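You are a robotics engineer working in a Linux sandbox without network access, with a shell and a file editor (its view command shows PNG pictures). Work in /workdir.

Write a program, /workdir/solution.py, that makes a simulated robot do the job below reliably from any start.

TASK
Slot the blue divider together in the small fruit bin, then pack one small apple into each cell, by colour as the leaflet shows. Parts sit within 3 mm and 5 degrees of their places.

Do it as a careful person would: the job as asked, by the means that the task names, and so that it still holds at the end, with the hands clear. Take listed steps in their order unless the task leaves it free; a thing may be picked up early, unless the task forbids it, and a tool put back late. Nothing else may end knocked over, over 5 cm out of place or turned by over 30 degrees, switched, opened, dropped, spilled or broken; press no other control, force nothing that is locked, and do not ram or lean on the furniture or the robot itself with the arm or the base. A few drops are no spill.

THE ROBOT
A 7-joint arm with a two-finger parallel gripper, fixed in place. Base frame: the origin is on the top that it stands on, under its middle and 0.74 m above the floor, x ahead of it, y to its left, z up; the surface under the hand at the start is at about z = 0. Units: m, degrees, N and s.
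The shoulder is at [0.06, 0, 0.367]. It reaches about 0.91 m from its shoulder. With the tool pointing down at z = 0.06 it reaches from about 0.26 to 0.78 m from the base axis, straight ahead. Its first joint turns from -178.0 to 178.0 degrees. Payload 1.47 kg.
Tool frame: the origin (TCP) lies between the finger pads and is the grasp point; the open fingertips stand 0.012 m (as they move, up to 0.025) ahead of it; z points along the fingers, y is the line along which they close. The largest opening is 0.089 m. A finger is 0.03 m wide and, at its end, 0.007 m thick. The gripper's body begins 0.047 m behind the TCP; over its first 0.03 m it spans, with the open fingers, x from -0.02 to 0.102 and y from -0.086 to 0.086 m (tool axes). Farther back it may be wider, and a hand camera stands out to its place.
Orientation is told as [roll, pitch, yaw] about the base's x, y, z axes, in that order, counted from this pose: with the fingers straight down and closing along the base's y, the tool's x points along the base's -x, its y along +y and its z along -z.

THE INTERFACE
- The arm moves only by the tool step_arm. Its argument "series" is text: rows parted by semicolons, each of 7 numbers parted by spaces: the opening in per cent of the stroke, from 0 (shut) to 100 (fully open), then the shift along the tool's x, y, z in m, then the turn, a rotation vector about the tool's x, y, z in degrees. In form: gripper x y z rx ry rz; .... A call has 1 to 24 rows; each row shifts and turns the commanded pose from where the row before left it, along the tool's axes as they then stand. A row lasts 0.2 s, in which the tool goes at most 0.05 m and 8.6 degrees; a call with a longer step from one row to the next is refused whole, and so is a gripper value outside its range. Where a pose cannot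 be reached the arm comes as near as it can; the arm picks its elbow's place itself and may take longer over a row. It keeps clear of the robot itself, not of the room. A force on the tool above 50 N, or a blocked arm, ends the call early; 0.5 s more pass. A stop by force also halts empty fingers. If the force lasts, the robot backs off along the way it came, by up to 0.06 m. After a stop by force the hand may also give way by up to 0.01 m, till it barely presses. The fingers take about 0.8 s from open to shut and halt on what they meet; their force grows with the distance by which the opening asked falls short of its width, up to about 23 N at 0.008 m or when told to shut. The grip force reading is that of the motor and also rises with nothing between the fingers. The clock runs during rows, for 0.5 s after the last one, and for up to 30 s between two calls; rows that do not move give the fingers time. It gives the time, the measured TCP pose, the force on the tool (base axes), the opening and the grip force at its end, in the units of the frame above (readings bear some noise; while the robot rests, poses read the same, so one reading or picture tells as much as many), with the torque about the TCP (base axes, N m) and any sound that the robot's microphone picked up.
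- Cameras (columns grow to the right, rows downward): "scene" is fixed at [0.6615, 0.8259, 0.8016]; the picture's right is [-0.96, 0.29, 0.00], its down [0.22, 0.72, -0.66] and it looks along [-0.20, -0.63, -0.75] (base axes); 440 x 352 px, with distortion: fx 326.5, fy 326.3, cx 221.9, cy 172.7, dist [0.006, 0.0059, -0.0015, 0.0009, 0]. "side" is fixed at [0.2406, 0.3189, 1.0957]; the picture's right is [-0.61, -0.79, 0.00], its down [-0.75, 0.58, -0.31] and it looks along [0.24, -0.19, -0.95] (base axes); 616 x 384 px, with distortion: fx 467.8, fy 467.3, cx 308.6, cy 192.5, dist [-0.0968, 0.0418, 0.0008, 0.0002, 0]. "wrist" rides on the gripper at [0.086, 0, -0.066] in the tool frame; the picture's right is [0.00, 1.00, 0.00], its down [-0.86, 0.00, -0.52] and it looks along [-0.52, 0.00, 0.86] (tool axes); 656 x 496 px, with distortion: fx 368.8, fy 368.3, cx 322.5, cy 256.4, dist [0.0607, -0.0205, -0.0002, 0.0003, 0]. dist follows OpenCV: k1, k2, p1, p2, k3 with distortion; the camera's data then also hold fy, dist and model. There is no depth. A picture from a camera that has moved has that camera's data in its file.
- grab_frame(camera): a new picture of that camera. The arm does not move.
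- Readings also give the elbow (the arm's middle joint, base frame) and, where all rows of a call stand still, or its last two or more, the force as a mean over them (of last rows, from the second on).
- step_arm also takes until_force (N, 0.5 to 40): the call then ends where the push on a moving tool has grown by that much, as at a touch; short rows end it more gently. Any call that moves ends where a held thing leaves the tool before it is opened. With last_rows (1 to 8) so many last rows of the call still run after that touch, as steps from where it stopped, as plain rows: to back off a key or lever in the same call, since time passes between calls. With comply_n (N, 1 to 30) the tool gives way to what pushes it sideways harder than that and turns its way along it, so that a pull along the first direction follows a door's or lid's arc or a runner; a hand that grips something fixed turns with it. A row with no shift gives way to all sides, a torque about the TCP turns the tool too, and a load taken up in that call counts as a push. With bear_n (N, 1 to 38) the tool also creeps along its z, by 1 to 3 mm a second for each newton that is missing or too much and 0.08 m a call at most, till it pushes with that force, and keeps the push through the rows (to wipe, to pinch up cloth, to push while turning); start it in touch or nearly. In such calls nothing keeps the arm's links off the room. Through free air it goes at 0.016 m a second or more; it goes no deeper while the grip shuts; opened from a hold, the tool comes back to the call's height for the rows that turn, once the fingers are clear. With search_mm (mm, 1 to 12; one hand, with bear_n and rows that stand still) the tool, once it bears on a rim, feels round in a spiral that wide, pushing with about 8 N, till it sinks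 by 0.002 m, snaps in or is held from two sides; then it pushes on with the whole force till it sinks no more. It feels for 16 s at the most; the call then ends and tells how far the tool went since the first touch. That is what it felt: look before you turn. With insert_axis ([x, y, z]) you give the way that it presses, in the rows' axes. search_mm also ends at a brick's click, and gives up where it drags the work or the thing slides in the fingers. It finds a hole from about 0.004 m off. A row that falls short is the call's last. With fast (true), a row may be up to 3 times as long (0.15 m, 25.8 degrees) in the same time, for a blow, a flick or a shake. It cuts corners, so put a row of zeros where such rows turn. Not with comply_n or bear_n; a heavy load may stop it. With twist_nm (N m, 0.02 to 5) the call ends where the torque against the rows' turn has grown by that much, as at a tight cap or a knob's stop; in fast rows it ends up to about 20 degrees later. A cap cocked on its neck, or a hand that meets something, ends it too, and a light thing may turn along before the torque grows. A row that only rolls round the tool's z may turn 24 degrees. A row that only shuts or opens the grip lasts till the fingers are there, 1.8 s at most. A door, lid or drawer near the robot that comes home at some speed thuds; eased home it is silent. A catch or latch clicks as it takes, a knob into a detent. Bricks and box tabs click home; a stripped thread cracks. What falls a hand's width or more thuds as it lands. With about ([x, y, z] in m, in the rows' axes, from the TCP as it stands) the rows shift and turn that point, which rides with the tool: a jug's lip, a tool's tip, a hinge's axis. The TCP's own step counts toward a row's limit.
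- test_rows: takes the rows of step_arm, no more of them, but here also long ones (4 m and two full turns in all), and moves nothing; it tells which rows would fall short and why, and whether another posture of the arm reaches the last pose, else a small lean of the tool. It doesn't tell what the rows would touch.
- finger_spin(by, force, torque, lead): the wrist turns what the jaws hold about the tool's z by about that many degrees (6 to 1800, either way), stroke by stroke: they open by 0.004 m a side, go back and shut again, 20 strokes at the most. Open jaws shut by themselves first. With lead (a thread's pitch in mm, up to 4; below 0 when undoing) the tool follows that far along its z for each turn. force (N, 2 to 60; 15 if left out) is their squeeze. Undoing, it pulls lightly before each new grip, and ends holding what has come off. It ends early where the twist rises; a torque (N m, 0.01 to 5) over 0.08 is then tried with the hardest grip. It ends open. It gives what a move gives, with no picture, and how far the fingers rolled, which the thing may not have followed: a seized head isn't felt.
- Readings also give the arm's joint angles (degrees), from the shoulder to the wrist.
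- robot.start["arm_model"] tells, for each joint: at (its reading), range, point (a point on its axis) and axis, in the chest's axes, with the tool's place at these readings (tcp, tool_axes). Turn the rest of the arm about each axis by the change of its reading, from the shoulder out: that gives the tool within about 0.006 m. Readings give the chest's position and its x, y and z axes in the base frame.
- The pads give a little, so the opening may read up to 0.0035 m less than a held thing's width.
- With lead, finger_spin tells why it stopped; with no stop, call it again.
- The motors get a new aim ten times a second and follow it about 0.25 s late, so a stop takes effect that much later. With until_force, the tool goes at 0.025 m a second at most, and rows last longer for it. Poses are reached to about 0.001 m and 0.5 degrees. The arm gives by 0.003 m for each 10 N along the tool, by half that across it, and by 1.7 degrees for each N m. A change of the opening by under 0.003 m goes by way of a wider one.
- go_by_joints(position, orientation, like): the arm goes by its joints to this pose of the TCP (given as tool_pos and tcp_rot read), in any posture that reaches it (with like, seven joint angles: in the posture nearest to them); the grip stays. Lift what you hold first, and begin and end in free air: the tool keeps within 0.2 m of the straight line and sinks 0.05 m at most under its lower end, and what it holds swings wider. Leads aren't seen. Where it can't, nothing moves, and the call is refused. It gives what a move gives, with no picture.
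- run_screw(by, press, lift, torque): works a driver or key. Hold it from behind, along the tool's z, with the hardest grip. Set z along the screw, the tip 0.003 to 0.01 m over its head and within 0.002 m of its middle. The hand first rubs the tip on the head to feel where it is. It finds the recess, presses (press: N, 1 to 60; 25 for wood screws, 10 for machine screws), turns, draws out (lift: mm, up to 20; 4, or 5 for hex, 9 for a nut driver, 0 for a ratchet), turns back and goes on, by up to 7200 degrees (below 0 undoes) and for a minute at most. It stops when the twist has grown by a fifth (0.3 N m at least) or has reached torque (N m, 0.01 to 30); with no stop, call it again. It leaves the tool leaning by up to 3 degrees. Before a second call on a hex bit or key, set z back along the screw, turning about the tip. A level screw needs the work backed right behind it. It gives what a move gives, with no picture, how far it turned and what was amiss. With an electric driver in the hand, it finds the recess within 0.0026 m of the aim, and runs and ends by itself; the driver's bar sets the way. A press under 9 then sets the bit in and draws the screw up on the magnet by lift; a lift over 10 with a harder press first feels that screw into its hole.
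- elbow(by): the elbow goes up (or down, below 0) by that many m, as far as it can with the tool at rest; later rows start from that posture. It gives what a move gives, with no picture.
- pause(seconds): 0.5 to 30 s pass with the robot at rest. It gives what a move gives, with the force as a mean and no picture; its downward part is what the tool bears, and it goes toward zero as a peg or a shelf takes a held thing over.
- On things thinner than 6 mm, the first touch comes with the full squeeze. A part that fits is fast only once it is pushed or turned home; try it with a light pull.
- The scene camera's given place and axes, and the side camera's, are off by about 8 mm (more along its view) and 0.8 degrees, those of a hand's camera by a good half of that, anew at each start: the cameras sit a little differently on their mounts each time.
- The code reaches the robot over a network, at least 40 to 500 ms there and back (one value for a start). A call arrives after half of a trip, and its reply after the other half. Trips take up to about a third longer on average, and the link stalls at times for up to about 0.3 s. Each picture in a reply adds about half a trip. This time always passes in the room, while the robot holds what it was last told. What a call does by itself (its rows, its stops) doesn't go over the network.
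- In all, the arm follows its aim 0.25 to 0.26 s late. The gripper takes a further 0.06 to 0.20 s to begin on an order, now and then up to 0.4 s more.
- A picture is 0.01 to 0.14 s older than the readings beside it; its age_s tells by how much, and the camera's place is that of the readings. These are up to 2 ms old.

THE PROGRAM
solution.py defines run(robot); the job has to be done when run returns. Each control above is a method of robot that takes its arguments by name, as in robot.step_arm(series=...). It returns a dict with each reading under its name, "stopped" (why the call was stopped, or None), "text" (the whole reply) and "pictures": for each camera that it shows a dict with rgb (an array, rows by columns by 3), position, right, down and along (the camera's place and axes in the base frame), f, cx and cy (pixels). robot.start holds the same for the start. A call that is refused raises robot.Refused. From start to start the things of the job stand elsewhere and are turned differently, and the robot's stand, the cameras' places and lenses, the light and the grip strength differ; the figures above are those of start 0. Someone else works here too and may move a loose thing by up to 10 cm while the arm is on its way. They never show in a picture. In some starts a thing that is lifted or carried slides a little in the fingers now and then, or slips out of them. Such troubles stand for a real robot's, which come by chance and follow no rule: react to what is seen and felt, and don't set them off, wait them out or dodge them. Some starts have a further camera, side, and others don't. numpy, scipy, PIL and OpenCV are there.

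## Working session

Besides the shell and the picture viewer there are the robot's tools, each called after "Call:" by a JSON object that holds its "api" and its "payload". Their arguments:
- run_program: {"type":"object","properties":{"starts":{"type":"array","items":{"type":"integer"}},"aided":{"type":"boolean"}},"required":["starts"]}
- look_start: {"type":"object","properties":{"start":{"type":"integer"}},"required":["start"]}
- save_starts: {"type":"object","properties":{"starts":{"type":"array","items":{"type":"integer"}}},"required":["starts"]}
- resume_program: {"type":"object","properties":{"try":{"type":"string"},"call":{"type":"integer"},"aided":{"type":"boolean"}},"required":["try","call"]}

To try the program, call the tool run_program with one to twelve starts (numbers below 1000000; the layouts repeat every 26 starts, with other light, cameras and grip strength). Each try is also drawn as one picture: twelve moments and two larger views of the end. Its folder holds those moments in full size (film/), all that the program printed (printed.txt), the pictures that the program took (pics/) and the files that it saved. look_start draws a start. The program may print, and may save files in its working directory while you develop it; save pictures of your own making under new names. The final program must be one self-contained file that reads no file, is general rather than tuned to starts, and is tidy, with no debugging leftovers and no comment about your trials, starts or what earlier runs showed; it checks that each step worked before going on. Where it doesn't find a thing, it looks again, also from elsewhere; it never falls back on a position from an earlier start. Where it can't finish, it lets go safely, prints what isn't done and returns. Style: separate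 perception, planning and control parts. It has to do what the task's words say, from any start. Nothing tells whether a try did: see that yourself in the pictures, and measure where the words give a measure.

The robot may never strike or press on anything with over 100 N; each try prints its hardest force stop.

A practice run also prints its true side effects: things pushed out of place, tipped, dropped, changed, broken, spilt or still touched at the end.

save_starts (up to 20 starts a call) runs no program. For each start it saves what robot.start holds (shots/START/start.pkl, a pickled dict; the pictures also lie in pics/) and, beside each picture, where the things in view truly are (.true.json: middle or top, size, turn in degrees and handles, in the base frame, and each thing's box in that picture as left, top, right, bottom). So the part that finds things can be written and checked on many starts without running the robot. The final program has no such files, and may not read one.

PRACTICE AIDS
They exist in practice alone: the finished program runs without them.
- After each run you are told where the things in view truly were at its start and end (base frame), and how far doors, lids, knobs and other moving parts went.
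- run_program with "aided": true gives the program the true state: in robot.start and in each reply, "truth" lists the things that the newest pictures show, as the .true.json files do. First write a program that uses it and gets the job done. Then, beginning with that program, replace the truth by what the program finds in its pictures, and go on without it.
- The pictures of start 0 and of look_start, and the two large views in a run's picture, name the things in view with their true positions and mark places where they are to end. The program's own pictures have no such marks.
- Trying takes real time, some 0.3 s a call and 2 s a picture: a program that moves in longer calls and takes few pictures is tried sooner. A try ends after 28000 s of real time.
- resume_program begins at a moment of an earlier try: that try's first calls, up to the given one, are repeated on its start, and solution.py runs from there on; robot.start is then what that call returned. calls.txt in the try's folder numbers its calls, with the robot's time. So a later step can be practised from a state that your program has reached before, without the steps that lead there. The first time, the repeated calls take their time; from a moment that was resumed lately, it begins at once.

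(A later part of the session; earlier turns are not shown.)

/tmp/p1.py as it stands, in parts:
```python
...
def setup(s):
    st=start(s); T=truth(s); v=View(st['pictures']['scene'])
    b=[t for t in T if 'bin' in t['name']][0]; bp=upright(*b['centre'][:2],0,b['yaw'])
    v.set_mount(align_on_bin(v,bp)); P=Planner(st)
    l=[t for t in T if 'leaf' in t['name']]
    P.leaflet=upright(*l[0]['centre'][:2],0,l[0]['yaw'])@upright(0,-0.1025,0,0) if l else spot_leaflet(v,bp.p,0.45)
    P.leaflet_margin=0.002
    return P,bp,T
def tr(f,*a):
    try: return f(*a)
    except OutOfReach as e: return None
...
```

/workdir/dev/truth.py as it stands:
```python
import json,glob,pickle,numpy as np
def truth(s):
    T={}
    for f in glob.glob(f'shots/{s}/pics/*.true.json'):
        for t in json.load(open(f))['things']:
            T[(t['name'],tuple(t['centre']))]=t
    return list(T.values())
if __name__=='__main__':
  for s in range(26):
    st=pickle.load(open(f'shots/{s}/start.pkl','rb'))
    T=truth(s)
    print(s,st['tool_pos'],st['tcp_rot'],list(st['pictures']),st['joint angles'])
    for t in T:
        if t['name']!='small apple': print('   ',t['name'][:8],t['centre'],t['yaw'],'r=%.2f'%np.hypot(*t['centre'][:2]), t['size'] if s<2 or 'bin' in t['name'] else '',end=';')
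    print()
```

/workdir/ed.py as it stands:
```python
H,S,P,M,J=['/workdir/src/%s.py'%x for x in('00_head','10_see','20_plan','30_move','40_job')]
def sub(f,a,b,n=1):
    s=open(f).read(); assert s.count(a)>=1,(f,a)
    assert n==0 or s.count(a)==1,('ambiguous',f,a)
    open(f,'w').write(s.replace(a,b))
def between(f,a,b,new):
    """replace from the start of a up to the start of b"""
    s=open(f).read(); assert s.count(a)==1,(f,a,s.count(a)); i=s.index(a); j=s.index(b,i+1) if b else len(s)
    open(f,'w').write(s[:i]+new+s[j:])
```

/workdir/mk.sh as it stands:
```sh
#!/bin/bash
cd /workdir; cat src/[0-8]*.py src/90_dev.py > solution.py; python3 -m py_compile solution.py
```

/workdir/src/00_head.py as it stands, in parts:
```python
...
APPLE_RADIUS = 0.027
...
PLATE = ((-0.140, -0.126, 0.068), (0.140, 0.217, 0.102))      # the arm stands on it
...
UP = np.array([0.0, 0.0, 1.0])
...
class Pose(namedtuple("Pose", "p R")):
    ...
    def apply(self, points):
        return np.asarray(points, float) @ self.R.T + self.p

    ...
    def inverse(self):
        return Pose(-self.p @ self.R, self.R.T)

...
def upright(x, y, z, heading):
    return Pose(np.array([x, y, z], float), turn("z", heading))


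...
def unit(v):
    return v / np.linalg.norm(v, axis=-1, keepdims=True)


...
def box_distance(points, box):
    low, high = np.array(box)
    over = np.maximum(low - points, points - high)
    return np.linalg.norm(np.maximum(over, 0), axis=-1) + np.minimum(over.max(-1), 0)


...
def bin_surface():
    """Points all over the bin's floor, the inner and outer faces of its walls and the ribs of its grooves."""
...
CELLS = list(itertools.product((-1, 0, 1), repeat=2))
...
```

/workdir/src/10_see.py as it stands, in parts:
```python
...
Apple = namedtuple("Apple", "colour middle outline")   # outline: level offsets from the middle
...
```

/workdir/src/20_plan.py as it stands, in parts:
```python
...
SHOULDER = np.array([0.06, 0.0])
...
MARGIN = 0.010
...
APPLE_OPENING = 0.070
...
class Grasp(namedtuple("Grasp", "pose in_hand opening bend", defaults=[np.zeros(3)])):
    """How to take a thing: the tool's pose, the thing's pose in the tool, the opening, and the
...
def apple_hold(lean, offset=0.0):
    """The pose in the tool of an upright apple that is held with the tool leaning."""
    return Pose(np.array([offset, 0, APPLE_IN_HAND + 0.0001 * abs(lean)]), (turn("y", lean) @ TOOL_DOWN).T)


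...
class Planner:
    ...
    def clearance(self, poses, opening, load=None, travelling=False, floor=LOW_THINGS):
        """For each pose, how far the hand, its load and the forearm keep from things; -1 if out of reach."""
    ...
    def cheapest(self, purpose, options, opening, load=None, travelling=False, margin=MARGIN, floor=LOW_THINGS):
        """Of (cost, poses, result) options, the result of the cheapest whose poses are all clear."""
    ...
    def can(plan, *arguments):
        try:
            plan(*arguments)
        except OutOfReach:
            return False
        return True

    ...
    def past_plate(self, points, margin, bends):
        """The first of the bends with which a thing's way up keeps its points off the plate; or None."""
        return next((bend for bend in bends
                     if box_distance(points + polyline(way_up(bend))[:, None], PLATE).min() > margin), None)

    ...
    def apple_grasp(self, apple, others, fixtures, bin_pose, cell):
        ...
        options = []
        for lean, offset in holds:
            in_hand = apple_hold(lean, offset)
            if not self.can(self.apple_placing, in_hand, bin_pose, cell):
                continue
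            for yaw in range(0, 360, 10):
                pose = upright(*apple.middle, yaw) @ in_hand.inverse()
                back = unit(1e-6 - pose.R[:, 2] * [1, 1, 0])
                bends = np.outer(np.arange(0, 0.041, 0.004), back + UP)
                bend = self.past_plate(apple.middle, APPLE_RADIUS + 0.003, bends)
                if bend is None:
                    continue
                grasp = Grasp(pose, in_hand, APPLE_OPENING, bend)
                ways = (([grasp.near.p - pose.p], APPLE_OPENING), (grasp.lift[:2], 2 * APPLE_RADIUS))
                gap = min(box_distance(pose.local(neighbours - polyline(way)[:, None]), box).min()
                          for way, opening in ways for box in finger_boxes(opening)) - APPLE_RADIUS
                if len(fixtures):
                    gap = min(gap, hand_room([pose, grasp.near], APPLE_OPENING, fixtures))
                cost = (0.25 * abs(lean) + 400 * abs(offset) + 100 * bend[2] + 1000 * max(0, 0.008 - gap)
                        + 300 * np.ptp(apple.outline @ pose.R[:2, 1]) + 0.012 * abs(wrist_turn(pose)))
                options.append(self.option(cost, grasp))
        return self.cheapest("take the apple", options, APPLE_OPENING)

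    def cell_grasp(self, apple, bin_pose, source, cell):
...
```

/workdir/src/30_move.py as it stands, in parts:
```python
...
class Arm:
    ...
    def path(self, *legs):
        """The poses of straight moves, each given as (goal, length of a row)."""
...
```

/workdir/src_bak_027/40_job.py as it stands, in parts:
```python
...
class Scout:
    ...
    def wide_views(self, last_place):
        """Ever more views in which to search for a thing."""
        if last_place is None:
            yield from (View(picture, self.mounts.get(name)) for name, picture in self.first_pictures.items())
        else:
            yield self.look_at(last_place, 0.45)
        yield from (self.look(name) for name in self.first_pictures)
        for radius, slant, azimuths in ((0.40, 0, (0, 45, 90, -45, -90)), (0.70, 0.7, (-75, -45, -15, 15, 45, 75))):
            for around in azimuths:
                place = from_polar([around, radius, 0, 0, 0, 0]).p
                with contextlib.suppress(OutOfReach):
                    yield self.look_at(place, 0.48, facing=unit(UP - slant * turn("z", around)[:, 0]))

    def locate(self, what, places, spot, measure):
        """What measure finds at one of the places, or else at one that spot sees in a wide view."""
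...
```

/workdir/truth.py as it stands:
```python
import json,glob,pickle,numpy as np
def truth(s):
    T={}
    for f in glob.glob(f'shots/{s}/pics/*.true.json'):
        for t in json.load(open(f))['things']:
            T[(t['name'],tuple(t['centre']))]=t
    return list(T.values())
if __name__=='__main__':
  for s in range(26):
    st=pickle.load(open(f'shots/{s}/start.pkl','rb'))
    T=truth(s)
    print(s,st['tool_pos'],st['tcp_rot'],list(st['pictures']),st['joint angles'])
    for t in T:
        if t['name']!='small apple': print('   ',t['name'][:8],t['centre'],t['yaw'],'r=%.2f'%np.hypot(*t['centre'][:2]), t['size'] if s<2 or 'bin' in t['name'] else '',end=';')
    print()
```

```bash
cd /workdir && sed -n 330,670p src/40_job.py; cat src/90_dev.py
```

```text
        """Runs a step and gives its result; after a setback that is None, with the hand empty and clear."""
        try:
            return step(*arguments)
        except Setback as setback:
            note("SETBACK", setback)
            print("Looking again, because %s." % setback)
            self.let_go()
            return None

    # ---- holding things ----------------------------------------------------------------

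    def approach(self, grasp):
        self.planner.tried.append(grasp.pose)
        self.arm.opening = grasp.opening
        self.scout.travel(grasp.high)
        self.arm.settle(grasp.near)

    def pick_up(self, thing, grasp, points, least_width, most_width):
        """Shuts the fingers and, if what they hold is as wide as it should be, lifts it."""
        self.arm.grip(0)
        if not least_width < self.arm.width < most_width:
            note("width", self.arm.width)
            self.arm.grip(grasp.opening)
            raise Setback("the fingers missed the %s" % thing)
        in_hand = grasp.in_hand.shifted(-grasp.pose.local(self.arm.pose.p) * [1, 0, 1])
        self.scout.load = Load(in_hand, in_hand.apply(points), least_width, grasp)
        note("gripped", thing, self.arm.width, in_hand.p * 1000, "polar", to_polar(grasp.pose))
        self.scout.look()  # DEV
        legs = zip(map(self.arm.aim.shifted, grasp.lift), (0.005, 0.005, 0.02))
        self.arm.follow(self.arm.path(*legs))
        self.scout.look()  # DEV

    def holding(self):
        return self.scout.load is not None and self.arm.width > self.scout.load.least_width

    def release(self, opening):
        self.arm.grip(opening)
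        self.scout.load = None
        self.arm.follow(self.arm.path((self.arm.aim.shifted(0.04 * UP), 0.008), (self.arm.aim.shifted(0.1 * UP), 0.02)))

    def lift_clear(self):
        self.arm.send(self.arm.path((self.arm.pose.at_height(max(self.arm.pose.p[2], TRAVEL_HEIGHT)), 0.01)))

    def let_go(self):
        """Puts what is held back where it came from, or else down where it is, and lifts the hand clear."""
        self.lift_clear()
        if self.holding():
            grasp = self.scout.load.grasp
            with contextlib.suppress(Setback):
                self.scout.travel(grasp.pose.shifted(grasp.lift[-1]))
            origin = self.arm.aim.at_height(grasp.pose.p[2])
            self.arm.feel(4, (origin.shifted(0.02 * UP), 0.005), (origin.shifted(-0.005 * UP), 0.0015))
            self.arm.grip(self.arm.width + 0.01)
            self.lift_clear()
        self.scout.load = None

    def carry_to(self, placing):
        """Carries the load to over its place in the bin; gives the tool's pose for setting it there."""
        for _ in range(3):
            goal = placing()
            self.scout.travel(goal.shifted(0.11 * UP))
            if not self.holding():
                raise Setback("it slipped out of the fingers")
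            if bin_is_there(self.scout.look(), self.scout.bin):
                return goal
            note("BIN NOT THERE")
            before = self.scout.bin
            self.scout.inspect_bin()
            if level_distance(before.p, self.scout.bin.p) < 0.002:
                break
        goal = placing()
        self.scout.travel(goal.shifted(0.11 * UP))
        return goal

    def drag(self, spot, shift):
        """Presses the shut fingertips lightly on a thing's top and draws them along."""
        goal = self.planner.pressing(upright(*spot, bearing(shift) + 90))
        self.arm.opening = 0
        self.scout.travel(goal.at_height(TRAVEL_HEIGHT))
        self.arm.settle(goal.shifted(0.05 * UP))
        if self.arm.feel(2.5, (goal.shifted(0.008 * UP), 0.005), (goal.shifted(-0.012 * UP), 0.001)):
            note("!! DRAG", self.arm.error_from(goal) * [1e3, 1e3, 1e3, 1, 1, 1], shift)
            self.arm.send(self.arm.path((self.arm.aim.shifted(shift), 0.002)), bear_n=3)
        self.lift_clear()

    # ---- the divider -------------------------------------------------------------------

    def build_divider(self):
        self.scout.inspect_bin()
        for slot in SLOTS:
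            if not any(self.attempt(self.fill_slot, slot) for _ in range(2 * TRIES)):
                raise Unfinished("a %s strip could not be set into its grooves" % slot.kind)
            self.scout.filled_slots.append(slot)
            self.scout.strip_left_at = None

    def fill_slot(self, slot):
        """Takes the next step towards a strip in the slot; true once one stands all the way down in it."""
        if self.scout.strip_left_at is not None:
            self.scout.inspect_bin()
            if slot_is_filled(self.scout.bin_view, self.scout.bin, slot) and self.press_home(slot):
                return True
        strip = self.scout.find_strip(slot.kind)
        try:
            if not strip.stray:
                self.take_racked_strip(strip, slot)
            elif not self.take_stray_strip(strip, slot):
                self.lay_strip_on_corner(strip, slot)
                return False
            self.insert_strip(slot)
        finally:
            self.scout.strip_left_at = self.arm.pose.p * [1, 1, 0] + BIN_RIM / 2 * UP
        self.scout.inspect_bin()
        return slot_is_filled(self.scout.bin_view, self.scout.bin, slot) and self.press_home(slot)

    def take_racked_strip(self, strip, slot):
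        grasp = self.planner.strip_grasp(strip, self.scout.bin @ slot.pose)
        self.approach(grasp)
        if not strip_is_there(self.scout.look(), strip) and self.planner.times_tried(grasp.pose) < 2:
            raise Setback("the strip is no longer in its place")
        self.pinch_strip(strip, grasp)
        self.scout.forget_strip(strip)

    def take_stray_strip(self, strip, slot):
        """Takes it by its top edge if the fingers can get at that; false if they cannot."""
        try:
            grasp = self.planner.scoop_grasp(strip, self.scout.bin @ slot.pose, self.scout.clutter())
        except OutOfReach:
            return False
        self.approach(grasp)
        self.scout.look()  # DEV
        self.pinch_strip(strip, grasp)
        self.renew_grip(strip.kind)
        return True

    def renew_grip(self, kind):
        """Stands the held strip on the bin's rim and grips it anew, level and at the full depth."""
        in_hand = self.scout.load.in_hand
        goal = self.carry_to(lambda: self.planner.strip_placing(
            in_hand, kind, *[chord.shifted(STRIP_HEIGHT / 2 * UP) for chord in corner_chords(self.scout.bin)]))
        self.arm.settle(goal.shifted(0.04 * UP))
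        self.arm.feel(3, (goal.shifted(0.02 * UP), 0.005), (goal.shifted(-0.006 * UP), 0.0015))
        note("on rim", self.arm.error_from(goal) * [1e3, 1e3, 1e3, 1, 1, 1])
        self.arm.grip(0.008)
        self.arm.settle(goal)
        self.arm.grip(0)
        self.arm.rise(0.06)

    def pinch_strip(self, strip, grasp):
        if self.arm.feel(4 if strip.stray else 6, (grasp.pose, 0.005)):
            raise Setback("the fingers met something beside the strip")
        self.pick_up("strip", grasp, strip_corners(strip.kind), 0.001, 0.011)

    def lay_strip_on_corner(self, strip, slot):
        """Lifts a fallen strip by its long edges and lays it where a finger can get under it."""
        grasp = self.planner.edge_grasp(strip, self.scout.clutter())
        self.approach(grasp)
        if self.arm.feel(3, (grasp.pose.shifted(-0.012 * grasp.pose.R[:, 2]), 0.005), (grasp.pose, 0.001)):
            note("touched", self.arm.error_from(grasp.pose) * [1e3, 1e3, 1e3, 1, 1, 1])
            if self.arm.error_from(grasp.pose)[2] < -0.010:
                raise Setback("the fingers met something beside the strip")
            self.arm.rise(0.001)
        self.scout.look()  # DEV
        self.pick_up("strip", grasp, strip_corners(strip.kind), 0.001, STRIP_HEIGHT + 0.004)
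        goal = self.carry_to(lambda: self.planner.corner_placing(
            strip, self.scout.load.in_hand, self.scout.bin, self.scout.bin @ slot.pose, self.scout.clutter()))
        self.arm.settle(goal.shifted(0.03 * UP))
        self.arm.feel(2.5, (goal.shifted(0.008 * UP), 0.004), (goal.shifted(-0.01 * UP), 0.001))
        note("laid", self.arm.error_from(goal) * [1e3, 1e3, 1e3, 1, 1, 1], self.arm.width)
        self.release(STRIP_HEIGHT + 0.01)

    def insert_strip(self, slot):
        in_hand = self.scout.load.in_hand
        for _ in range(3):
            goal = self.carry_to(lambda: self.planner.strip_placing(in_hand, slot.kind, self.scout.bin @ slot.pose))
            try:
                goal = self.thread_strip(goal, slot)
                break
            except Setback:
                note("THREADING", __import__("sys").exc_info()[1])
                if not self.holding():
                    raise
                self.arm.move(goal.shifted(0.11 * UP), 0.005)
                self.scout.inspect_bin()
        else:
            raise Setback("the strip did not enter its grooves")
        self.arm.feel(6, (goal.shifted(0.006 * UP), 0.004), (goal.shifted(-0.003 * UP), 0.002))
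        note("inserted", self.arm.error_from(goal) * [1e3, 1e3, 1e3, 1, 1, 1])
        self.scout.look()  # DEV
        self.release(0.018)

    def thread_strip(self, goal, slot):
        """Feels the strip's ends past the rim and into their grooves; gives the goal as corrected."""
        home, height, step = self.scout.bin @ slot.pose, 0.064, 0.004
        self.arm.settle(goal.shifted(0.072 * UP))
        self.arm.probe(self.arm.aim, 8)
        free = self.arm.wrench
        for _ in range(24):
            if self.arm.probe(goal.shifted(height * UP), 8):
                raise Setback("the strip stands on something")
            push, torque = (self.arm.wrench - free) @ home.R
            torque = torque + np.cross(home.local(goal.p), push)
            relief = strip_relief(push, torque, slot.kind, height > 0.042)
            note("  thread", round(height * 1000), push.round(1), torque.round(2), (self.arm.error_from(goal) * [1e3, 1e3, 1e3, 1, 1, 1]).round(1), relief and "RELIEF %s %.2f" % (relief.p * 1000, relief.heading))
            if relief is None:
                height -= step
                if height < 0.03:
                    return goal
            else:
                self.arm.probe(goal.shifted((height + step) * UP), 8)
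                goal = home @ relief @ home.inverse() @ goal
                self.arm.probe(goal.shifted((height + step) * UP), 8)
        raise Setback("the strip's ends find no way in")

    def press_home(self, slot):
        """Presses the strip down with the shut fingers; true if it then stands on the bin's floor."""
        self.arm.opening = 0
        for places, allowed in (([0.0], 0.0015), ([-0.085, 0.085, 0.0], 0.003)):
            for along in places:
                goal = self.planner.pressing(self.scout.bin @ slot.pose @ upright(along, 0, STRIP_HEIGHT / 2, 0))
                self.scout.travel(goal.shifted(0.04 * UP))
                self.arm.feel(8, (goal.shifted(0.006 * UP), 0.005), (goal.shifted(-0.004 * UP), 0.0015))
                height = self.arm.pose.p[2] - goal.p[2]
                note("pressed", along, round(height * 1000, 1))
                self.arm.move(goal.shifted(0.05 * UP))
            if height < allowed:
                return True
        return False

    # ---- the apples --------------------------------------------------------------------

    def pack_apples(self, plan, order):
        cells, moves = sorted(CELLS, key=lambda cell: order.index(plan[cell])), Counter()
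        if not any(self.attempt(self.pack_next_apple, plan, cells, moves) for _ in range(2 * TRIES * len(CELLS))):
            raise Unfinished("the apples could not all be packed")
        if len(self.centred) < len(CELLS):
            raise Unfinished("an apple does not stay in the middle of its cell")

    def pack_next_apple(self, plan, cells, moves):
        """Looks into the bin and packs or rights one apple; true if there is nothing left to do."""
        packed = self.review_cells()
        off_middle = [cell for cell in packed if cell not in self.centred and moves[cell, cell] < TRIES]
        move = next_apple_move(plan, cells, packed, off_middle)
        if move is None:
            return True
        source, cell = move
        moves[move] += 1
        if moves[move] > TRIES:
            raise Unfinished("a %s apple could not be set into its cell" % plan[cell])
        self.centred.pop(source, None)
        if source is None:
            self.take_loose_apple(plan[cell], cell)
        else:
            self.take_packed_apple(packed[source], source, cell)
        self.set_apple_down(cell)
        return False

    def review_cells(self):
        """The apples in the bin by their cells; those not known to be centred are measured from close by."""
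        self.scout.inspect_bin()
        packed = self.scout.packed_apples()
        note("packed", " ".join("%s%s%s" % (a.colour[0], c, np.round(1000 * (self.scout.bin.local(a.middle) - cell_middle(c))[:2], 1)) for c, a in packed.items()))
        places = {cell: self.scout.bin.local(apple.middle) for cell, apple in packed.items()}
        self.centred = {cell: place for cell, place in self.centred.items()
                        if cell in places and level_distance(place, places[cell]) < CENTRED}
        for cell in [cell for cell in packed if cell not in self.centred]:
            packed[cell] = self.scout.packed_apple(packed[cell]) or packed[cell]
            note("close", cell, 1000 * (self.scout.bin.local(packed[cell].middle) - cell_middle(cell)), "apple-truth", _truth_offset(packed[cell].middle))
            if level_distance(self.scout.bin.local(packed[cell].middle), cell_middle(cell)) < CENTRED:
                self.centred[cell] = places[cell]
        return packed

    def take_loose_apple(self, colour, cell):
        apple = None
        for _ in range(3):
            before, (apple, others) = apple, self.scout.find_apple(colour)
            grasp = self.planner.apple_grasp(apple, others, self.scout.fixtures(), self.scout.bin, cell)
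            note("apple", colour, apple.middle)
            self.approach(grasp)
            found_twice = before is not None and level_distance(before.middle, apple.middle) < 0.002
            if found_twice or apple_is_there(self.scout.look(), apple):
                break
            note("APPLE NOT THERE")
            self.arm.move(grasp.high)
        else:
            raise Setback("the apple does not stay in its place")
        self.grasp_apple(grasp)
        self.scout.forget_apple_at(apple.middle)

    def take_packed_apple(self, apple, source, cell):
        """Takes an apple that is in the bin. One that leaves the fingers no room is rolled from the walls."""
        try:
            if is_perched(apple):
                grasp = self.planner.apple_grasp(apple, [], self.scout.fixtures(), self.scout.bin, cell)
            else:
                grasp = self.planner.cell_grasp(apple, self.scout.bin, source, cell)
            self.approach(grasp)
            self.grasp_apple(grasp)
        except Setback:
            inward = (self.scout.bin.apply(cell_middle(source)) - apple.middle) * [1, 1, 0]
            if self.scout.load is None and not is_perched(apple) and np.linalg.norm(inward) > 0.005:
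                self.lift_clear()
                self.drag(apple.middle - inward / 2 + 0.03 * UP, 2 * inward)
            raise

    def grasp_apple(self, grasp):
        if self.arm.feel(5, (grasp.pose, 0.005)) and self.arm.pose.p[2] - grasp.pose.p[2] > 0.005:
            raise Setback("the fingers met something beside the apple")
        self.pick_up("apple", grasp, grid(*[[-0.02, 0.02]] * 2, [-0.02, APPLE_RADIUS]), 0.04, 0.063)

    def set_apple_down(self, cell):
        load = self.scout.load
        self.carry_to(lambda: self.planner.apple_placing(load.in_hand, self.scout.bin, cell)[0])
        goal, widest = self.planner.apple_placing(load.in_hand, self.scout.bin, cell)
        self.arm.settle(goal.shifted(0.056 * UP))
        self.arm.feel(2.5, (goal.shifted(0.006 * UP), 0.005), (goal.shifted(-0.008 * UP), 0.001))
        note("set down", cell, self.arm.error_from(goal) * [1e3, 1e3, 1e3, 1, 1, 1], self.arm.width, "widest", widest, "wrist", wrist_turn(goal))
        if self.arm.pose.p[2] - goal.p[2] > 0.010:
            raise Setback("the apple met something above the cell's floor")
        self.arm.settle(goal.at_height(self.arm.pose.p[2] + 0.0003))
        note("settled", self.arm.error_from(goal) * [1e3, 1e3, 1e3, 1, 1, 1])
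        self.release(max(min(self.arm.width + 0.008, widest - 0.002), self.arm.width + 0.003))


def run(robot):
    job = Job(robot)
    try:
        job.do()
    except Exception as reason:
        note(__import__("traceback").format_exc())
        print("Stopped, because %s. Not done: %s." % (reason, ", ".join(job.left)))
        job.let_go()
    else:
        print("The divider is in and the apples are packed.")




# ---- development hooks (not part of the final file) ----
np.set_printoptions(precision=4, suppress=True, linewidth=200)
_log = open("log.txt", "w")
_state = {"calls": 0, "t": 0}


def note(*a):
    print("[%d %.0fs]" % (_state["calls"], _state["t"]), *a, file=_log, flush=True)


def _truth_offset(p):
    d = [p - t["centre"] for t in _state.get("truth", []) if t["name"] == "small apple"]
    return 1000 * min(d, key=np.linalg.norm) if d else None


class _Spy:
    def __init__(self, robot):
        self._r = robot; self.start = robot.start; self.Refused = robot.Refused; self._last = robot.start

    def __getattr__(self, name):
        f = getattr(self._r, name)

        def call(**kw):
            r = f(**kw); _state["calls"] += 1
            if "tool_pos" in r:
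                self._last = r; _state["t"] = r["time"]
                if r["stopped"] and "as much as was asked" not in r["stopped"]: note("  STOP", r["stopped"][:150])
                extra = [l for l in r["text"].split("\n") if "sound" in l or "short" in l or "hear" in l]
                if extra: note("  TEXT", extra)
            if "truth" in r:
                _state["truth"] = r["truth"]; _state["all"] = r["truth"] + _state.get("all", [])[:200]
            if name == "grab_frame" and "truth" in r and self._last["gripper_width"] < 0.06:
                P = Pose(np.array(self._last["tool_pos"]), Rotation.from_euler("xyz", self._last["tcp_rot"], degrees=True).as_matrix() @ TOOL_DOWN)
                for t in r["truth"]:
                    if ("apple" in t["name"] or "divider" in t["name"]) and np.linalg.norm(P.local(t["centre"])) < 0.04:
                        note("  truth in hand", P.local(t["centre"]), "tilt", t["tilt"])
            return r
        return call


def _score():
    T = _state.get("truth", [])
    b = [t for t in T if t["name"] == "small fruit bin"]
    if not b: return
    B = upright(*b[0]["centre"][:2], 0, b[0]["yaw"])
    inb = lambda t: (np.abs(B.local(t["centre"])[:2]) < BIN_OUTER).all()
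    st = [(round(1000 * min(np.linalg.norm(B.local(t["centre"]) - s.pose.p) for s in SLOTS), 1), t["tilt"]) for t in T if "divider" in t["name"] and inb(t)]
    ap = [(round(1000 * min(level_distance(B.local(t["centre"]), cell_middle(c)) for c in CELLS), 1), t["tilt"]) for t in T if t["name"] == "small apple" and inb(t)]
    note("!! SCORE strips", len(st), max([s[0] for s in st] or [0]), "tilt", max([s[1] for s in st] or [0]), "apples", len(ap), sorted(float(a[0]) for a in ap)[-3:], "tilts", sorted(a[1] for a in ap)[-2:])


_run = run


def run(robot):
    import traceback
    try:
        _run(_Spy(robot))
        _score()
    except Exception:
        note(traceback.format_exc()); print("CRASH", traceback.format_exc()[-600:])
```

```bash
cd /workdir && cat /tmp/p1.py; cat lib.py | head -60; ls shots | tr '\n' ' '; ls runs | tail -10
```

```text
import sys; sys.path.insert(0,'/workdir')
from lib import *
from truth import truth
import time
def setup(s):
    st=start(s); T=truth(s); v=View(st['pictures']['scene'])
    b=[t for t in T if 'bin' in t['name']][0]; bp=upright(*b['centre'][:2],0,b['yaw'])
    v.set_mount(align_on_bin(v,bp)); P=Planner(st)
    l=[t for t in T if 'leaf' in t['name']]
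    P.leaflet=upright(*l[0]['centre'][:2],0,l[0]['yaw'])@upright(0,-0.1025,0,0) if l else spot_leaflet(v,bp.p,0.45)
    P.leaflet_margin=0.002
    return P,bp,T
def tr(f,*a):
    try: return f(*a)
    except OutOfReach as e: return None
if __name__=='__main__':
  for s in (eval(sys.argv[1]) if sys.argv[1:] else range(26)):
    P,bp,T=setup(s); out='%2d'%s; t0=time.time()
    S=sorted([t for t in T if 'divider' in t['name']],key=lambda t:(t['name'][0],np.hypot(t['centre'][0]-.06,t['centre'][1])))
    for t,slot in zip(S,SLOTS):
        sp=upright(*t['centre'],t['yaw']); g=tr(P.strip_grasp,Strip(slot.kind,sp),bp@slot.pose)
        if g is None: out+=' NONE'; continue
        z=sp.R.T@g[0].R[:,2]; out+=' (%3.0f,%3.0f,%2.0f)'%(np.degrees(np.arcsin(z[0])),np.degrees(np.arctan2(z[1],-z[2])),100*abs(sp.local(g[0].apply([0,0,.0127]))[0]))
        for al in (0,-.085,.085):
            p=tr(P.pressing,bp@slot.pose@upright(al,0,.02,0)); l='X' if p is None else '%.0f'%np.degrees(np.arccos(-p.R[2,2].clip(-1,1)))
            if l!='0': out+='p'+l
    t1=time.time(); out+=' |'
    A=[Apple('red',np.array(t['centre']),0.027*np.column_stack([np.cos(np.arange(72)*np.pi/36),np.sin(np.arange(72)*np.pi/36)])) for t in T if t['name']=='small apple']
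    for a,cell in zip(A,CELLS):
        g=tr(P.apple_grasp,a,[o for o in A if o is not a],bp.apply(bin_surface()),bp,cell)
        out+=' NONE' if g is None else ' %2.0f'%np.degrees(np.arccos(-g[0].R[2,2].clip(-1,1)))
    print(out,'%.1f %.1f s'%(t1-t0,time.time()-t1),flush=True)
"""offline helpers"""
import glob,json,cv2,numpy as np,pickle
np.set_printoptions(precision=4,suppress=True,linewidth=200)
src="".join(open(f).read() for f in sorted(glob.glob('/workdir/src/[0-8]*.py')))
def note(*a): print(*a)
exec(compile(src,'sol','exec'),globals())
def pic(run,n,cam='wrist'):
    f=glob.glob(f'/workdir/runs/{run}*/pics/{n:03d}_{cam}.png')[0]
    d=json.load(open(f[:-3]+'json')); d['rgb']=cv2.imread(f)[...,::-1].copy(); return d
def start(s): return pickle.load(open(f'/workdir/shots/{s}/start.pkl','rb'))
def picfile(run,call):
    d=glob.glob(f'/workdir/runs/{run}')[0]
    g=[int(l.split()[0]) for l in open(d+'/calls.txt') if 'grab_frame' in l]
    fs=sorted([f for f in glob.glob(d+'/pics/*.png') if '/000_' not in f],key=lambda f:int(f.split('/')[-1].split('_')[0]))
    g=g[len(g)-len(fs):]
    return fs[max(i for i,c in enumerate(g) if c<=call)]
def shot(run,call):
    f=picfile(run,call); d=json.load(open(f[:-3]+'json')); d['rgb']=cv2.imread(f)[...,::-1].copy(); return d
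def mount_of(run):
    l=[l for l in open(f'/workdir/runs/{run}/log.txt') if '] bin [' in l][0]
    import re; p=re.findall(r'\[([^\[\]]*)\]',l); h=float(l.split(']')[2].split('[')[0])
    return upright(*np.array(p[1].split(),float),h), np.array(p[2].split(),float)
def view(run,call): return View(shot(run,call),mount_of(run)[1])
0 1 10 1000 1001 1002 1003 1004 1005 1006 1007 1008 1009 1010 1011 1012 1013 1014 1015 1016 1017 1018 1019 11 12 13 14 15 16 17 18 19 2 20 21 22 23 24 25 26 27 3 31 39 4 5 6 7 8 9 033_start52090
034_start52090
035_start78000
035_start78963
035_start79926
035_start80889
035_start81852
035_start82815
035_start83778
035_start84741
```

```bash
cd /workdir && d=$(ls -d runs/035*81852*); grep -n -B6 -A10 "no way to take" $d/log.txt | cut -c1-220 | head -70
```

```text
184-[355 678s]   joints [-32.5088  -7.0373  32.6218   1.2418  24.8071  -4.6888 -19.6773]
185-[357 680s] bin moved [-0.2203 -0.2944  0.    ] -0.01
186-[357 680s] packed y(-1, 0)[-0.7  0.3] r(1, 1)[0.9 0.8] r(1, -1)[ 0.6 -0.7] r(-1, 1)[-0.9  1.4] r(-1, -1)[-1.  -0.9]
187-[358 682s]   joints [-15.7248  -0.1154  16.2651  -0.0321   3.6378  -1.3448  -2.5381]
188-[359 682s] close (-1, 0) [-0.1783  0.1077 -0.    ] apple-truth [ 0.0417  1.0276 -0.5485]
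189-[360 687s]   joints [ 16.9543  -0.8593 -19.7354  -0.216   -7.9905   1.8979   5.6785]
190:[361 687s] SETBACK no way to take the apple was found
191-[363 693s]   joints [-11.0483  -0.0985  10.8008   0.0242   1.6655  -0.4417  -1.1597]
192-[364 693s] bin moved [-0.0393 -0.0379  0.    ] 0.0
193-[364 693s] packed y(-1, 0)[-0.6  0.3] r(1, 1)[0.7 0.8] r(1, -1)[ 0.3 -0.5] r(-1, -1)[-0.9 -0.8] r(-1, 1)[-1.2  1.4]
194-[365 697s]   joints [ 19.5923  -0.5623 -21.1881  -0.211   -6.0645   0.5961   4.4986]
195:[367 699s] SETBACK no way to take the apple was found
196-[369 704s]   joints [-30.9359   0.5634  30.5571  -0.5089   0.8449  -0.2126  -0.7377]
197-[371 706s] bin moved [-0.0421 -0.0338  0.    ] 0.01
198-[371 706s] packed y(-1, 0)[-0.8  0.3] r(-1, 1)[-1.1  1.6] r(-1, -1)[-1.1 -0.8] r(1, 1)[0.7 0.8] r(1, -1)[ 0.5 -0.6]
199-[372 710s]   joints [ 21.4684  -0.2874 -22.9269  -0.3247  -5.0962   0.3789   3.7058]
200-[374 712s] apple yellow [ 0.1385 -0.1318  0.0295]
201-[377 718s]   there? [-0.2951 -0.4601  0.    ]
202-[379 724s] gripped apple 0.0527 [-7.2762  0.     14.9408] polar [-60.6648   0.1642   0.0414  19.3352   4.9664  14.154 ]
203-[380 724s]   truth in hand [-0.0072  0.      0.0143] tilt 0
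204-[382 729s]   truth in hand [-0.0066  0.0005  0.0145] tilt 1
205-[384 734s]   truth in hand [-0.0069  0.0004  0.0147] tilt 1
```

```bash
cd /workdir && cat > /tmp/p2.py <<'EOF'
import sys; sys.path.insert(0,'/tmp'); sys.path.insert(0,'/workdir')
from p1 import *
rng=np.random.default_rng(0)
circ=0.027*np.column_stack([np.cos(np.arange(72)*np.pi/36),np.sin(np.arange(72)*np.pi/36)])
for s in eval(sys.argv[1]):
    P,bp,T=setup(s)
    A=[Apple('red',np.array(t['centre']),circ) for t in T if t['name']=='small apple']
    for a in A:
        r=np.linalg.norm(a.middle[:2]-SHOULDER); d=box_distance(a.middle*[1,1,0]+[0,0,0.08],PLATE)
        if r>0.25 and d>0.06 and r<0.66: continue
        out=''; t0=time.time()
        for dx,dy in ((0,0),(3,0),(-3,0),(0,3),(0,-3),(-3,3),(-6,6)):
            b=Apple('red',a.middle+np.array([dx,dy,0])/1000,circ)
            g=tr(P.apple_grasp,b,[o for o in A if o is not a],bp.apply(bin_surface()),bp,(0,1))
            out+=' NONE' if g is None else ' %2.0f/%.0f'%(np.degrees(np.arccos(-g[0].R[2,2].clip(-1,1))),g.in_hand.p[0]*1000)
        print(s,a.middle,'r %.3f d %.3f'%(r,d),out,'%.1fs'%((time.time()-t0)/7),flush=True)
EOF
python3 /tmp/p2.py "[4,6,8,10,13,23]"
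```

```text
4 [ 0.137 -0.133  0.03 ] r 0.154 d 0.007  15/-8 15/-8 15/-8 NONE 20/0 NONE NONE 0.6s
4 [ 0.106 -0.207  0.029] r 0.212 d 0.081   5/0  5/0  5/0  5/0  5/0  5/0 10/0 0.6s
4 [ 0.211 -0.163  0.029] r 0.222 d 0.080   5/0  5/0  5/0  5/0  5/0  5/0  5/0 0.6s
8 [ 0.089 -0.186  0.03 ] r 0.188 d 0.060  10/0 10/0 10/0 10/0 10/0 10/0 15/0 0.7s
8 [ 0.012 -0.209  0.029] r 0.214 d 0.083   5/0  5/0  5/0  5/0  5/0  5/0  5/0 0.7s
10 [ 0.225 -0.086  0.03 ] r 0.186 d 0.085  10/0 10/0 10/0 10/0 10/0 10/0 15/0 0.7s
10 [ 0.17  -0.145  0.029] r 0.182 d 0.036  15/0 10/0 15/0 15/0 15/0 15/0 15/0 0.7s
10 [ 0.116 -0.202  0.029] r 0.210 d 0.076   5/0  5/0  5/0  5/0  5/0  5/0 10/0 0.6s
13 [ 0.078 -0.172  0.03 ] r 0.173 d 0.046  15/0 15/0 15/0 15/0 15/0 15/0 15/0 0.8s
13 [-0.001 -0.188  0.029] r 0.198 d 0.062  10/0 10/0 10/0 10/0 10/0 10/0 10/0 0.7s
13 [-0.078 -0.202  0.029] r 0.245 d 0.076   0/0  0/0  0/0  0/0  0/0  0/0  0/0 0.7s
23 [ 0.16  -0.169  0.03 ] r 0.196 d 0.047  10/0 10/0 10/0 10/0 10/0 10/0 10/0 0.7s
23 [ 0.24  -0.168  0.029] r 0.246 d 0.108   0/0  0/0  0/0  0/0  0/0  0/0  0/0 0.6s
```

```bash
cd /workdir && cat > /tmp/p3.py <<'EOF'
import sys; sys.path.insert(0,'/tmp'); sys.path.insert(0,'/workdir')
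from p1 import *
circ=0.027*np.column_stack([np.cos(np.arange(72)*np.pi/36),np.sin(np.arange(72)*np.pi/36)])
P,bp,T=setup(4)
for dx,dy in ((0,0),(0,3),(-3,3),(-6,6)):
    m=np.array([0.137+dx/1000,-0.133+dy/1000,0.0295]); print(m)
    for lean,offset in [(l,o) for l in (-15,-20,-25,-30,-35,20,30) for o in (0,-0.008)]:
        in_hand=apple_hold(lean,offset); ok=[P.can(P.apple_placing,in_hand,bp,c) for c in CELLS]
        best=(-9,)
        for yaw in range(0,360,10):
            pose=upright(*m,yaw)@in_hand.inverse(); back=unit(1e-6-pose.R[:,2]*[1,1,0])
            bend=P.past_plate(m,APPLE_RADIUS+0.003,np.outer(np.arange(0,0.041,0.004),back+UP))
            if bend is None: continue
            g=Grasp(pose,in_hand,APPLE_OPENING,bend); c=P.clearance(g.poses,APPLE_OPENING)
            best=max(best,(c.min(),yaw,bend[2],tuple(np.round(c*1000))))
        print('  ',lean,offset,sum(ok),[float(np.round(b,4)) if np.isscalar(b) else [float(x) for x in b] for b in best])
EOF
python3 /tmp/p3.py
```

```text
[ 0.137  -0.133   0.0295]
   -15 0 9 [0.0038, 110.0, 0.024, [4.0, 15.0, 24.0, 31.0, 38.0]]
   -15 -0.008 9 [0.0113, 100.0, 0.024, [11.0, 17.0, 23.0, 33.0, 44.0]]
   -20 0 9 [0.0094, 100.0, 0.024, [9.0, 13.0, 24.0, 25.0, 43.0]]
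   -20 -0.008 0 [0.007, 120.0, 0.028, [7.0, 31.0, 35.0, 35.0, 52.0]]
   -25 0 0 [-0.0006, 120.0, 0.028, [-1.0, 28.0, 35.0, 27.0, 53.0]]
   -25 -0.008 0 [-0.0039, 120.0, 0.028, [-4.0, 33.0, 38.0, 24.0, 53.0]]
   -30 0 0 [-0.011, 130.0, 0.028, [-11.0, 28.0, 37.0, 17.0, 53.0]]
   -30 -0.008 0 [-0.015, 130.0, 0.028, [-15.0, 24.0, 39.0, 13.0, 53.0]]
   -35 0 0 [-0.0216, 130.0, 0.028, [-22.0, 15.0, 40.0, 6.0, 54.0]]
   -35 -0.008 0 [-0.0262, 130.0, 0.028, [-26.0, 11.0, 41.0, 2.0, 54.0]]
   20 0 7 [-1.0, 310.0, 0.028, [-1000.0, -1000.0, -1000.0, -1000.0, -1000.0]]
   20 -0.008 7 [-1.0, 310.0, 0.028, [-1000.0, -1000.0, -1000.0, -1000.0, -1000.0]]
   30 0 0 [-1.0, 310.0, 0.028, [-1000.0, -1000.0, -1000.0, -1000.0, -1000.0]]
   30 -0.008 6 [-1.0, 310.0, 0.028, [-1000.0, -1000.0, -1000.0, -1000.0, -1000.0]]
[ 0.137  -0.13    0.0295]
   -15 0 9 [0.0007, 100.0, 0.028, [1.0, 6.0, 19.0, 25.0, 38.0]]
   -15 -0.008 9 [0.0083, 100.0, 0.028, [8.0, 14.0, 21.0, 32.0, 46.0]]
   -20 0 9 [0.0064, 100.0, 0.028, [6.0, 10.0, 22.0, 24.0, 45.0]]
   -20 -0.008 0 [0.007, 100.0, 0.028, [7.0, 18.0, 24.0, 32.0, 47.0]]
   -25 0 0 [-0.0006, 100.0, 0.028, [-1.0, 14.0, 26.0, 24.0, 47.0]]
   -25 -0.008 0 [-0.0039, 100.0, 0.028, [-4.0, 21.0, 28.0, 24.0, 48.0]]
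   -30 0 0 [-0.011, 100.0, 0.028, [-11.0, 18.0, 30.0, 17.0, 48.0]]
   -30 -0.008 0 [-0.015, 100.0, 0.028, [-15.0, 24.0, 32.0, 13.0, 49.0]]
   -35 0 0 [-0.0216, 100.0, 0.028, [-22.0, 15.0, 33.0, 6.0, 50.0]]
   -35 -0.008 0 [-0.0262, 100.0, 0.028, [-26.0, 11.0, 35.0, 2.0, 50.0]]
   20 0 7 [-1.0, 280.0, 0.028, [-1000.0, -1000.0, -1000.0, -1000.0, -1000.0]]
   20 -0.008 7 [-1.0, 280.0, 0.028, [-1000.0, -1000.0, -1000.0, -1000.0, -1000.0]]
   30 0 0 [-1.0, 280.0, 0.028, [-1000.0, -1000.0, -1000.0, -1000.0, -1000.0]]
   30 -0.008 6 [-1.0, 280.0, 0.028, [-1000.0, -1000.0, -1000.0, -1000.0, -1000.0]]
[ 0.134  -0.13    0.0295]
   -15 0 9 [-1.0, 100.0, 0.028, [1.0, 6.0, -1000.0, 25.0, 38.0]]
   -15 -0.008 9 [0.0083, 100.0, 0.028, [8.0, 14.0, 21.0, 32.0, 46.0]]
   -20 0 9 [0.0064, 100.0, 0.028, [6.0, 10.0, 22.0, 24.0, 45.0]]
   -20 -0.008 0 [0.007, 100.0, 0.028, [7.0, 18.0, 24.0, 32.0, 47.0]]
   -25 0 0 [-0.0006, 100.0, 0.028, [-1.0, 14.0, 26.0, 24.0, 47.0]]
   -25 -0.008 0 [-0.0039, 100.0, 0.028, [-4.0, 21.0, 28.0, 24.0, 48.0]]
   -30 0 0 [-0.011, 100.0, 0.028, [-11.0, 18.0, 30.0, 17.0, 48.0]]
   -30 -0.008 0 [-0.015, 100.0, 0.028, [-15.0, 24.0, 32.0, 13.0, 49.0]]
   -35 0 0 [-0.0216, 100.0, 0.028, [-22.0, 15.0, 33.0, 6.0, 50.0]]
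   -35 -0.008 0 [-0.0262, 100.0, 0.028, [-26.0, 11.0, 35.0, 2.0, 50.0]]
   20 0 7 [-1.0, 280.0, 0.028, [-1000.0, -1000.0, -1000.0, -1000.0, -1000.0]]
   20 -0.008 7 [-1.0, 280.0, 0.028, [-1000.0, -1000.0, -1000.0, -1000.0, -1000.0]]
   30 0 0 [-1.0, 280.0, 0.028, [-1000.0, -1000.0, -1000.0, -1000.0, -1000.0]]
   30 -0.008 6 [-1.0, 280.0, 0.028, [-1000.0, -1000.0, -1000.0, -1000.0, -1000.0]]
[ 0.131  -0.127   0.0295]
   -15 0 9 [-9.0]
   -15 -0.008 9 [-9.0]
   -20 0 9 [-9.0]
   -20 -0.008 0 [-9.0]
   -25 0 0 [-9.0]
   -25 -0.008 0 [-9.0]
   -30 0 0 [-9.0]
   -30 -0.008 0 [-9.0]
   -35 0 0 [-9.0]
   -35 -0.008 0 [-9.0]
   20 0 7 [-9.0]
   20 -0.008 7 [-9.0]
   30 0 0 [-9.0]
   30 -0.008 6 [-9.0]
```

```bash
cd /workdir && python3 - <<'EOF'
from ed import *
sub(P,'''        return self.cheapest("take the apple", options, APPLE_OPENING)
''','''        with contextlib.suppress(OutOfReach):
            return self.cheapest("take the apple", options, APPLE_OPENING)
        return self.cheapest("take the apple", options, APPLE_OPENING, margin=MARGIN / 2)
''')
from truth import truth
from collections import Counter
for s in (0,4,7,13): print(Counter(t['name'] for t in truth(s)))
EOF
python3 /tmp/p2.py "[4]"; ./mk.sh
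```

```text
Counter({'small apple': 9, 'long divider strip': 2, 'short divider strip': 2, 'small fruit bin': 1, 'apple tray': 1, 'packing leaflet': 1})
Counter({'small apple': 9, 'long divider strip': 2, 'short divider strip': 2, 'small fruit bin': 1, 'apple tray': 1, 'packing leaflet': 1})
Counter({'small apple': 9, 'long divider strip': 2, 'short divider strip': 2, 'small fruit bin': 1, 'apple tray': 1, 'packing leaflet': 1})
Counter({'small apple': 9, 'long divider strip': 2, 'short divider strip': 2, 'small fruit bin': 1, 'packing leaflet': 1})
4 [ 0.137 -0.133  0.03 ] r 0.154 d 0.007  15/-8 15/-8 15/-8 NONE 20/0 NONE NONE 0.6s
4 [ 0.106 -0.207  0.029] r 0.212 d 0.081   5/0  5/0  5/0  5/0  5/0  5/0 10/0 0.6s
4 [ 0.211 -0.163  0.029] r 0.222 d 0.080   5/0  5/0  5/0  5/0  5/0  5/0  5/0 0.6s
```

```bash
cd /workdir && cat ed.py; grep -n "take the apple" src/20_plan.py; sed -n 1,20p /tmp/p2.py | head -5; grep -n "def cheapest" -A12 src/20_plan.py
```

```text
H,S,P,M,J=['/workdir/src/%s.py'%x for x in('00_head','10_see','20_plan','30_move','40_job')]
def sub(f,a,b,n=1):
    s=open(f).read(); assert s.count(a)>=1,(f,a)
    assert n==0 or s.count(a)==1,('ambiguous',f,a)
    open(f,'w').write(s.replace(a,b))
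def between(f,a,b,new):
    """replace from the start of a up to the start of b"""
    s=open(f).read(); assert s.count(a)==1,(f,a,s.count(a)); i=s.index(a); j=s.index(b,i+1) if b else len(s)
    open(f,'w').write(s[:i]+new+s[j:])
486:            return self.cheapest("take the apple", options, APPLE_OPENING)
487:        return self.cheapest("take the apple", options, APPLE_OPENING, margin=MARGIN / 2)
509:        return self.cheapest("take the apple again", options, APPLE_OPENING)
import sys; sys.path.insert(0,'/tmp'); sys.path.insert(0,'/workdir')
from p1 import *
rng=np.random.default_rng(0)
circ=0.027*np.column_stack([np.cos(np.arange(72)*np.pi/36),np.sin(np.arange(72)*np.pi/36)])
for s in eval(sys.argv[1]):
301:    def cheapest(self, purpose, options, opening, load=None, travelling=False, margin=MARGIN, floor=LOW_THINGS):
302-        """Of (cost, poses, result) options, the result of the cheapest whose poses are all clear."""
303-        options = sorted(options, key=lambda option: option[0])
304-        for first in range(0, len(options), 60):
305-            batch = options[first:first + 60]
306-            gaps = self.clearance([pose for _, poses, _ in batch for pose in poses], opening, load, travelling, floor)
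307-            parts = np.split(gaps, np.cumsum([len(poses) for _, poses, _ in batch])[:-1])
308-            for part, (_, _, result) in zip(parts, batch):
309-                if part.min() >= margin:
310-                    return result
311-        raise OutOfReach("no way to %s was found" % purpose)
312-
313-    @staticmethod
```

```bash
cd /workdir && cat > /tmp/p4.py <<'EOF'
import sys; sys.path.insert(0,'/tmp'); sys.path.insert(0,'/workdir')
from p1 import *
circ=0.027*np.column_stack([np.cos(np.arange(72)*np.pi/36),np.sin(np.arange(72)*np.pi/36)])
P,bp,T=setup(4)
orig=P.cheapest
def ch(purpose,options,opening,*a,**k):
    if purpose=='take the apple':
        g=[P.clearance(o[1],opening).min() for o in options]; i=int(np.argmax(g)); print(len(options),max(g),options[i][2].in_hand.p,k)
    return orig(purpose,options,opening,*a,**k)
P.cheapest=ch
for z in (0.0295,0.030):
    b=Apple('red',np.array([0.137,-0.130,z]),circ)
    print(tr(P.apple_grasp,b,[],bp.apply(bin_surface()),bp,(0,1)))
EOF
python3 /tmp/p4.py
```

```text
27 0.008260535727246637 [-0.008   0.      0.0145] {}
27 0.008260535727246637 [-0.008   0.      0.0145] {'margin': 0.005}
Grasp(pose=Pose(p=array([ 0.1379, -0.1351,  0.0436]), R=array([[ 0.1632, -0.9848, -0.0594],
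       [-0.9254, -0.1736,  0.3368],
       [-0.342 ,  0.    , -0.9397]])), in_hand=Pose(p=array([0.   , 0.   , 0.015]), R=array([[-0.9397,  0.    , -0.342 ],
       [ 0.    ,  1.    ,  0.    ],
       [ 0.342 ,  0.    , -0.9397]])), opening=0.07, bend=array([ 0.0049, -0.0276,  0.028 ]))Traceback (most recent call last):
  File "/tmp/p4.py", line 13, in <module>
    print(tr(P.apple_grasp,b,[],bp.apply(bin_surface()),bp,(0,1)))
          ~~^^^^^^^^^^^^^^^^^^^^^^^^^^^^^^^^^^^^^^^^^^^^^^^^^^^^^
  File "/tmp/p1.py", line 14, in tr
    try: return f(*a)
                ~^^^^
  File "sol", line 1350, in apple_grasp
  File "/tmp/p4.py", line 8, in ch
    g=[P.clearance(o[1],opening).min() for o in options]; i=int(np.argmax(g)); print(len(options),max(g),options[i][2].in_hand.p,k)
                                                                ~~~~~~~~~^^^
    return _wrapfunc(a, 'argmax', axis=axis, out=out, **kwds)
    return _wrapit(obj, method, *args, **kwds)
    result = getattr(arr, method)(*args, **kwds)
ValueError: attempt to get argmax of an empty sequence
```

```bash
cd /workdir && python3 - <<'EOF'
from ed import *
sub(P,'''                bends = np.outer(np.arange(0, 0.041, 0.004), back + UP)
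''','''                bends = [by * (back + slope * UP) for slope in (1, 0.4) for by in np.arange(0, 0.049, 0.004)]
''')
EOF
python3 /tmp/p2.py "[4]"; ./mk.sh
```

```text
4 [ 0.137 -0.133  0.03 ] r 0.154 d 0.007  15/-8 15/-8 15/-8 20/0 20/0 20/0 15/-8 1.1s
4 [ 0.106 -0.207  0.029] r 0.212 d 0.081   5/0  5/0  5/0  5/0  5/0  5/0 10/0 0.6s
4 [ 0.211 -0.163  0.029] r 0.222 d 0.080   5/0  5/0  5/0  5/0  5/0  5/0  5/0 0.6s
```

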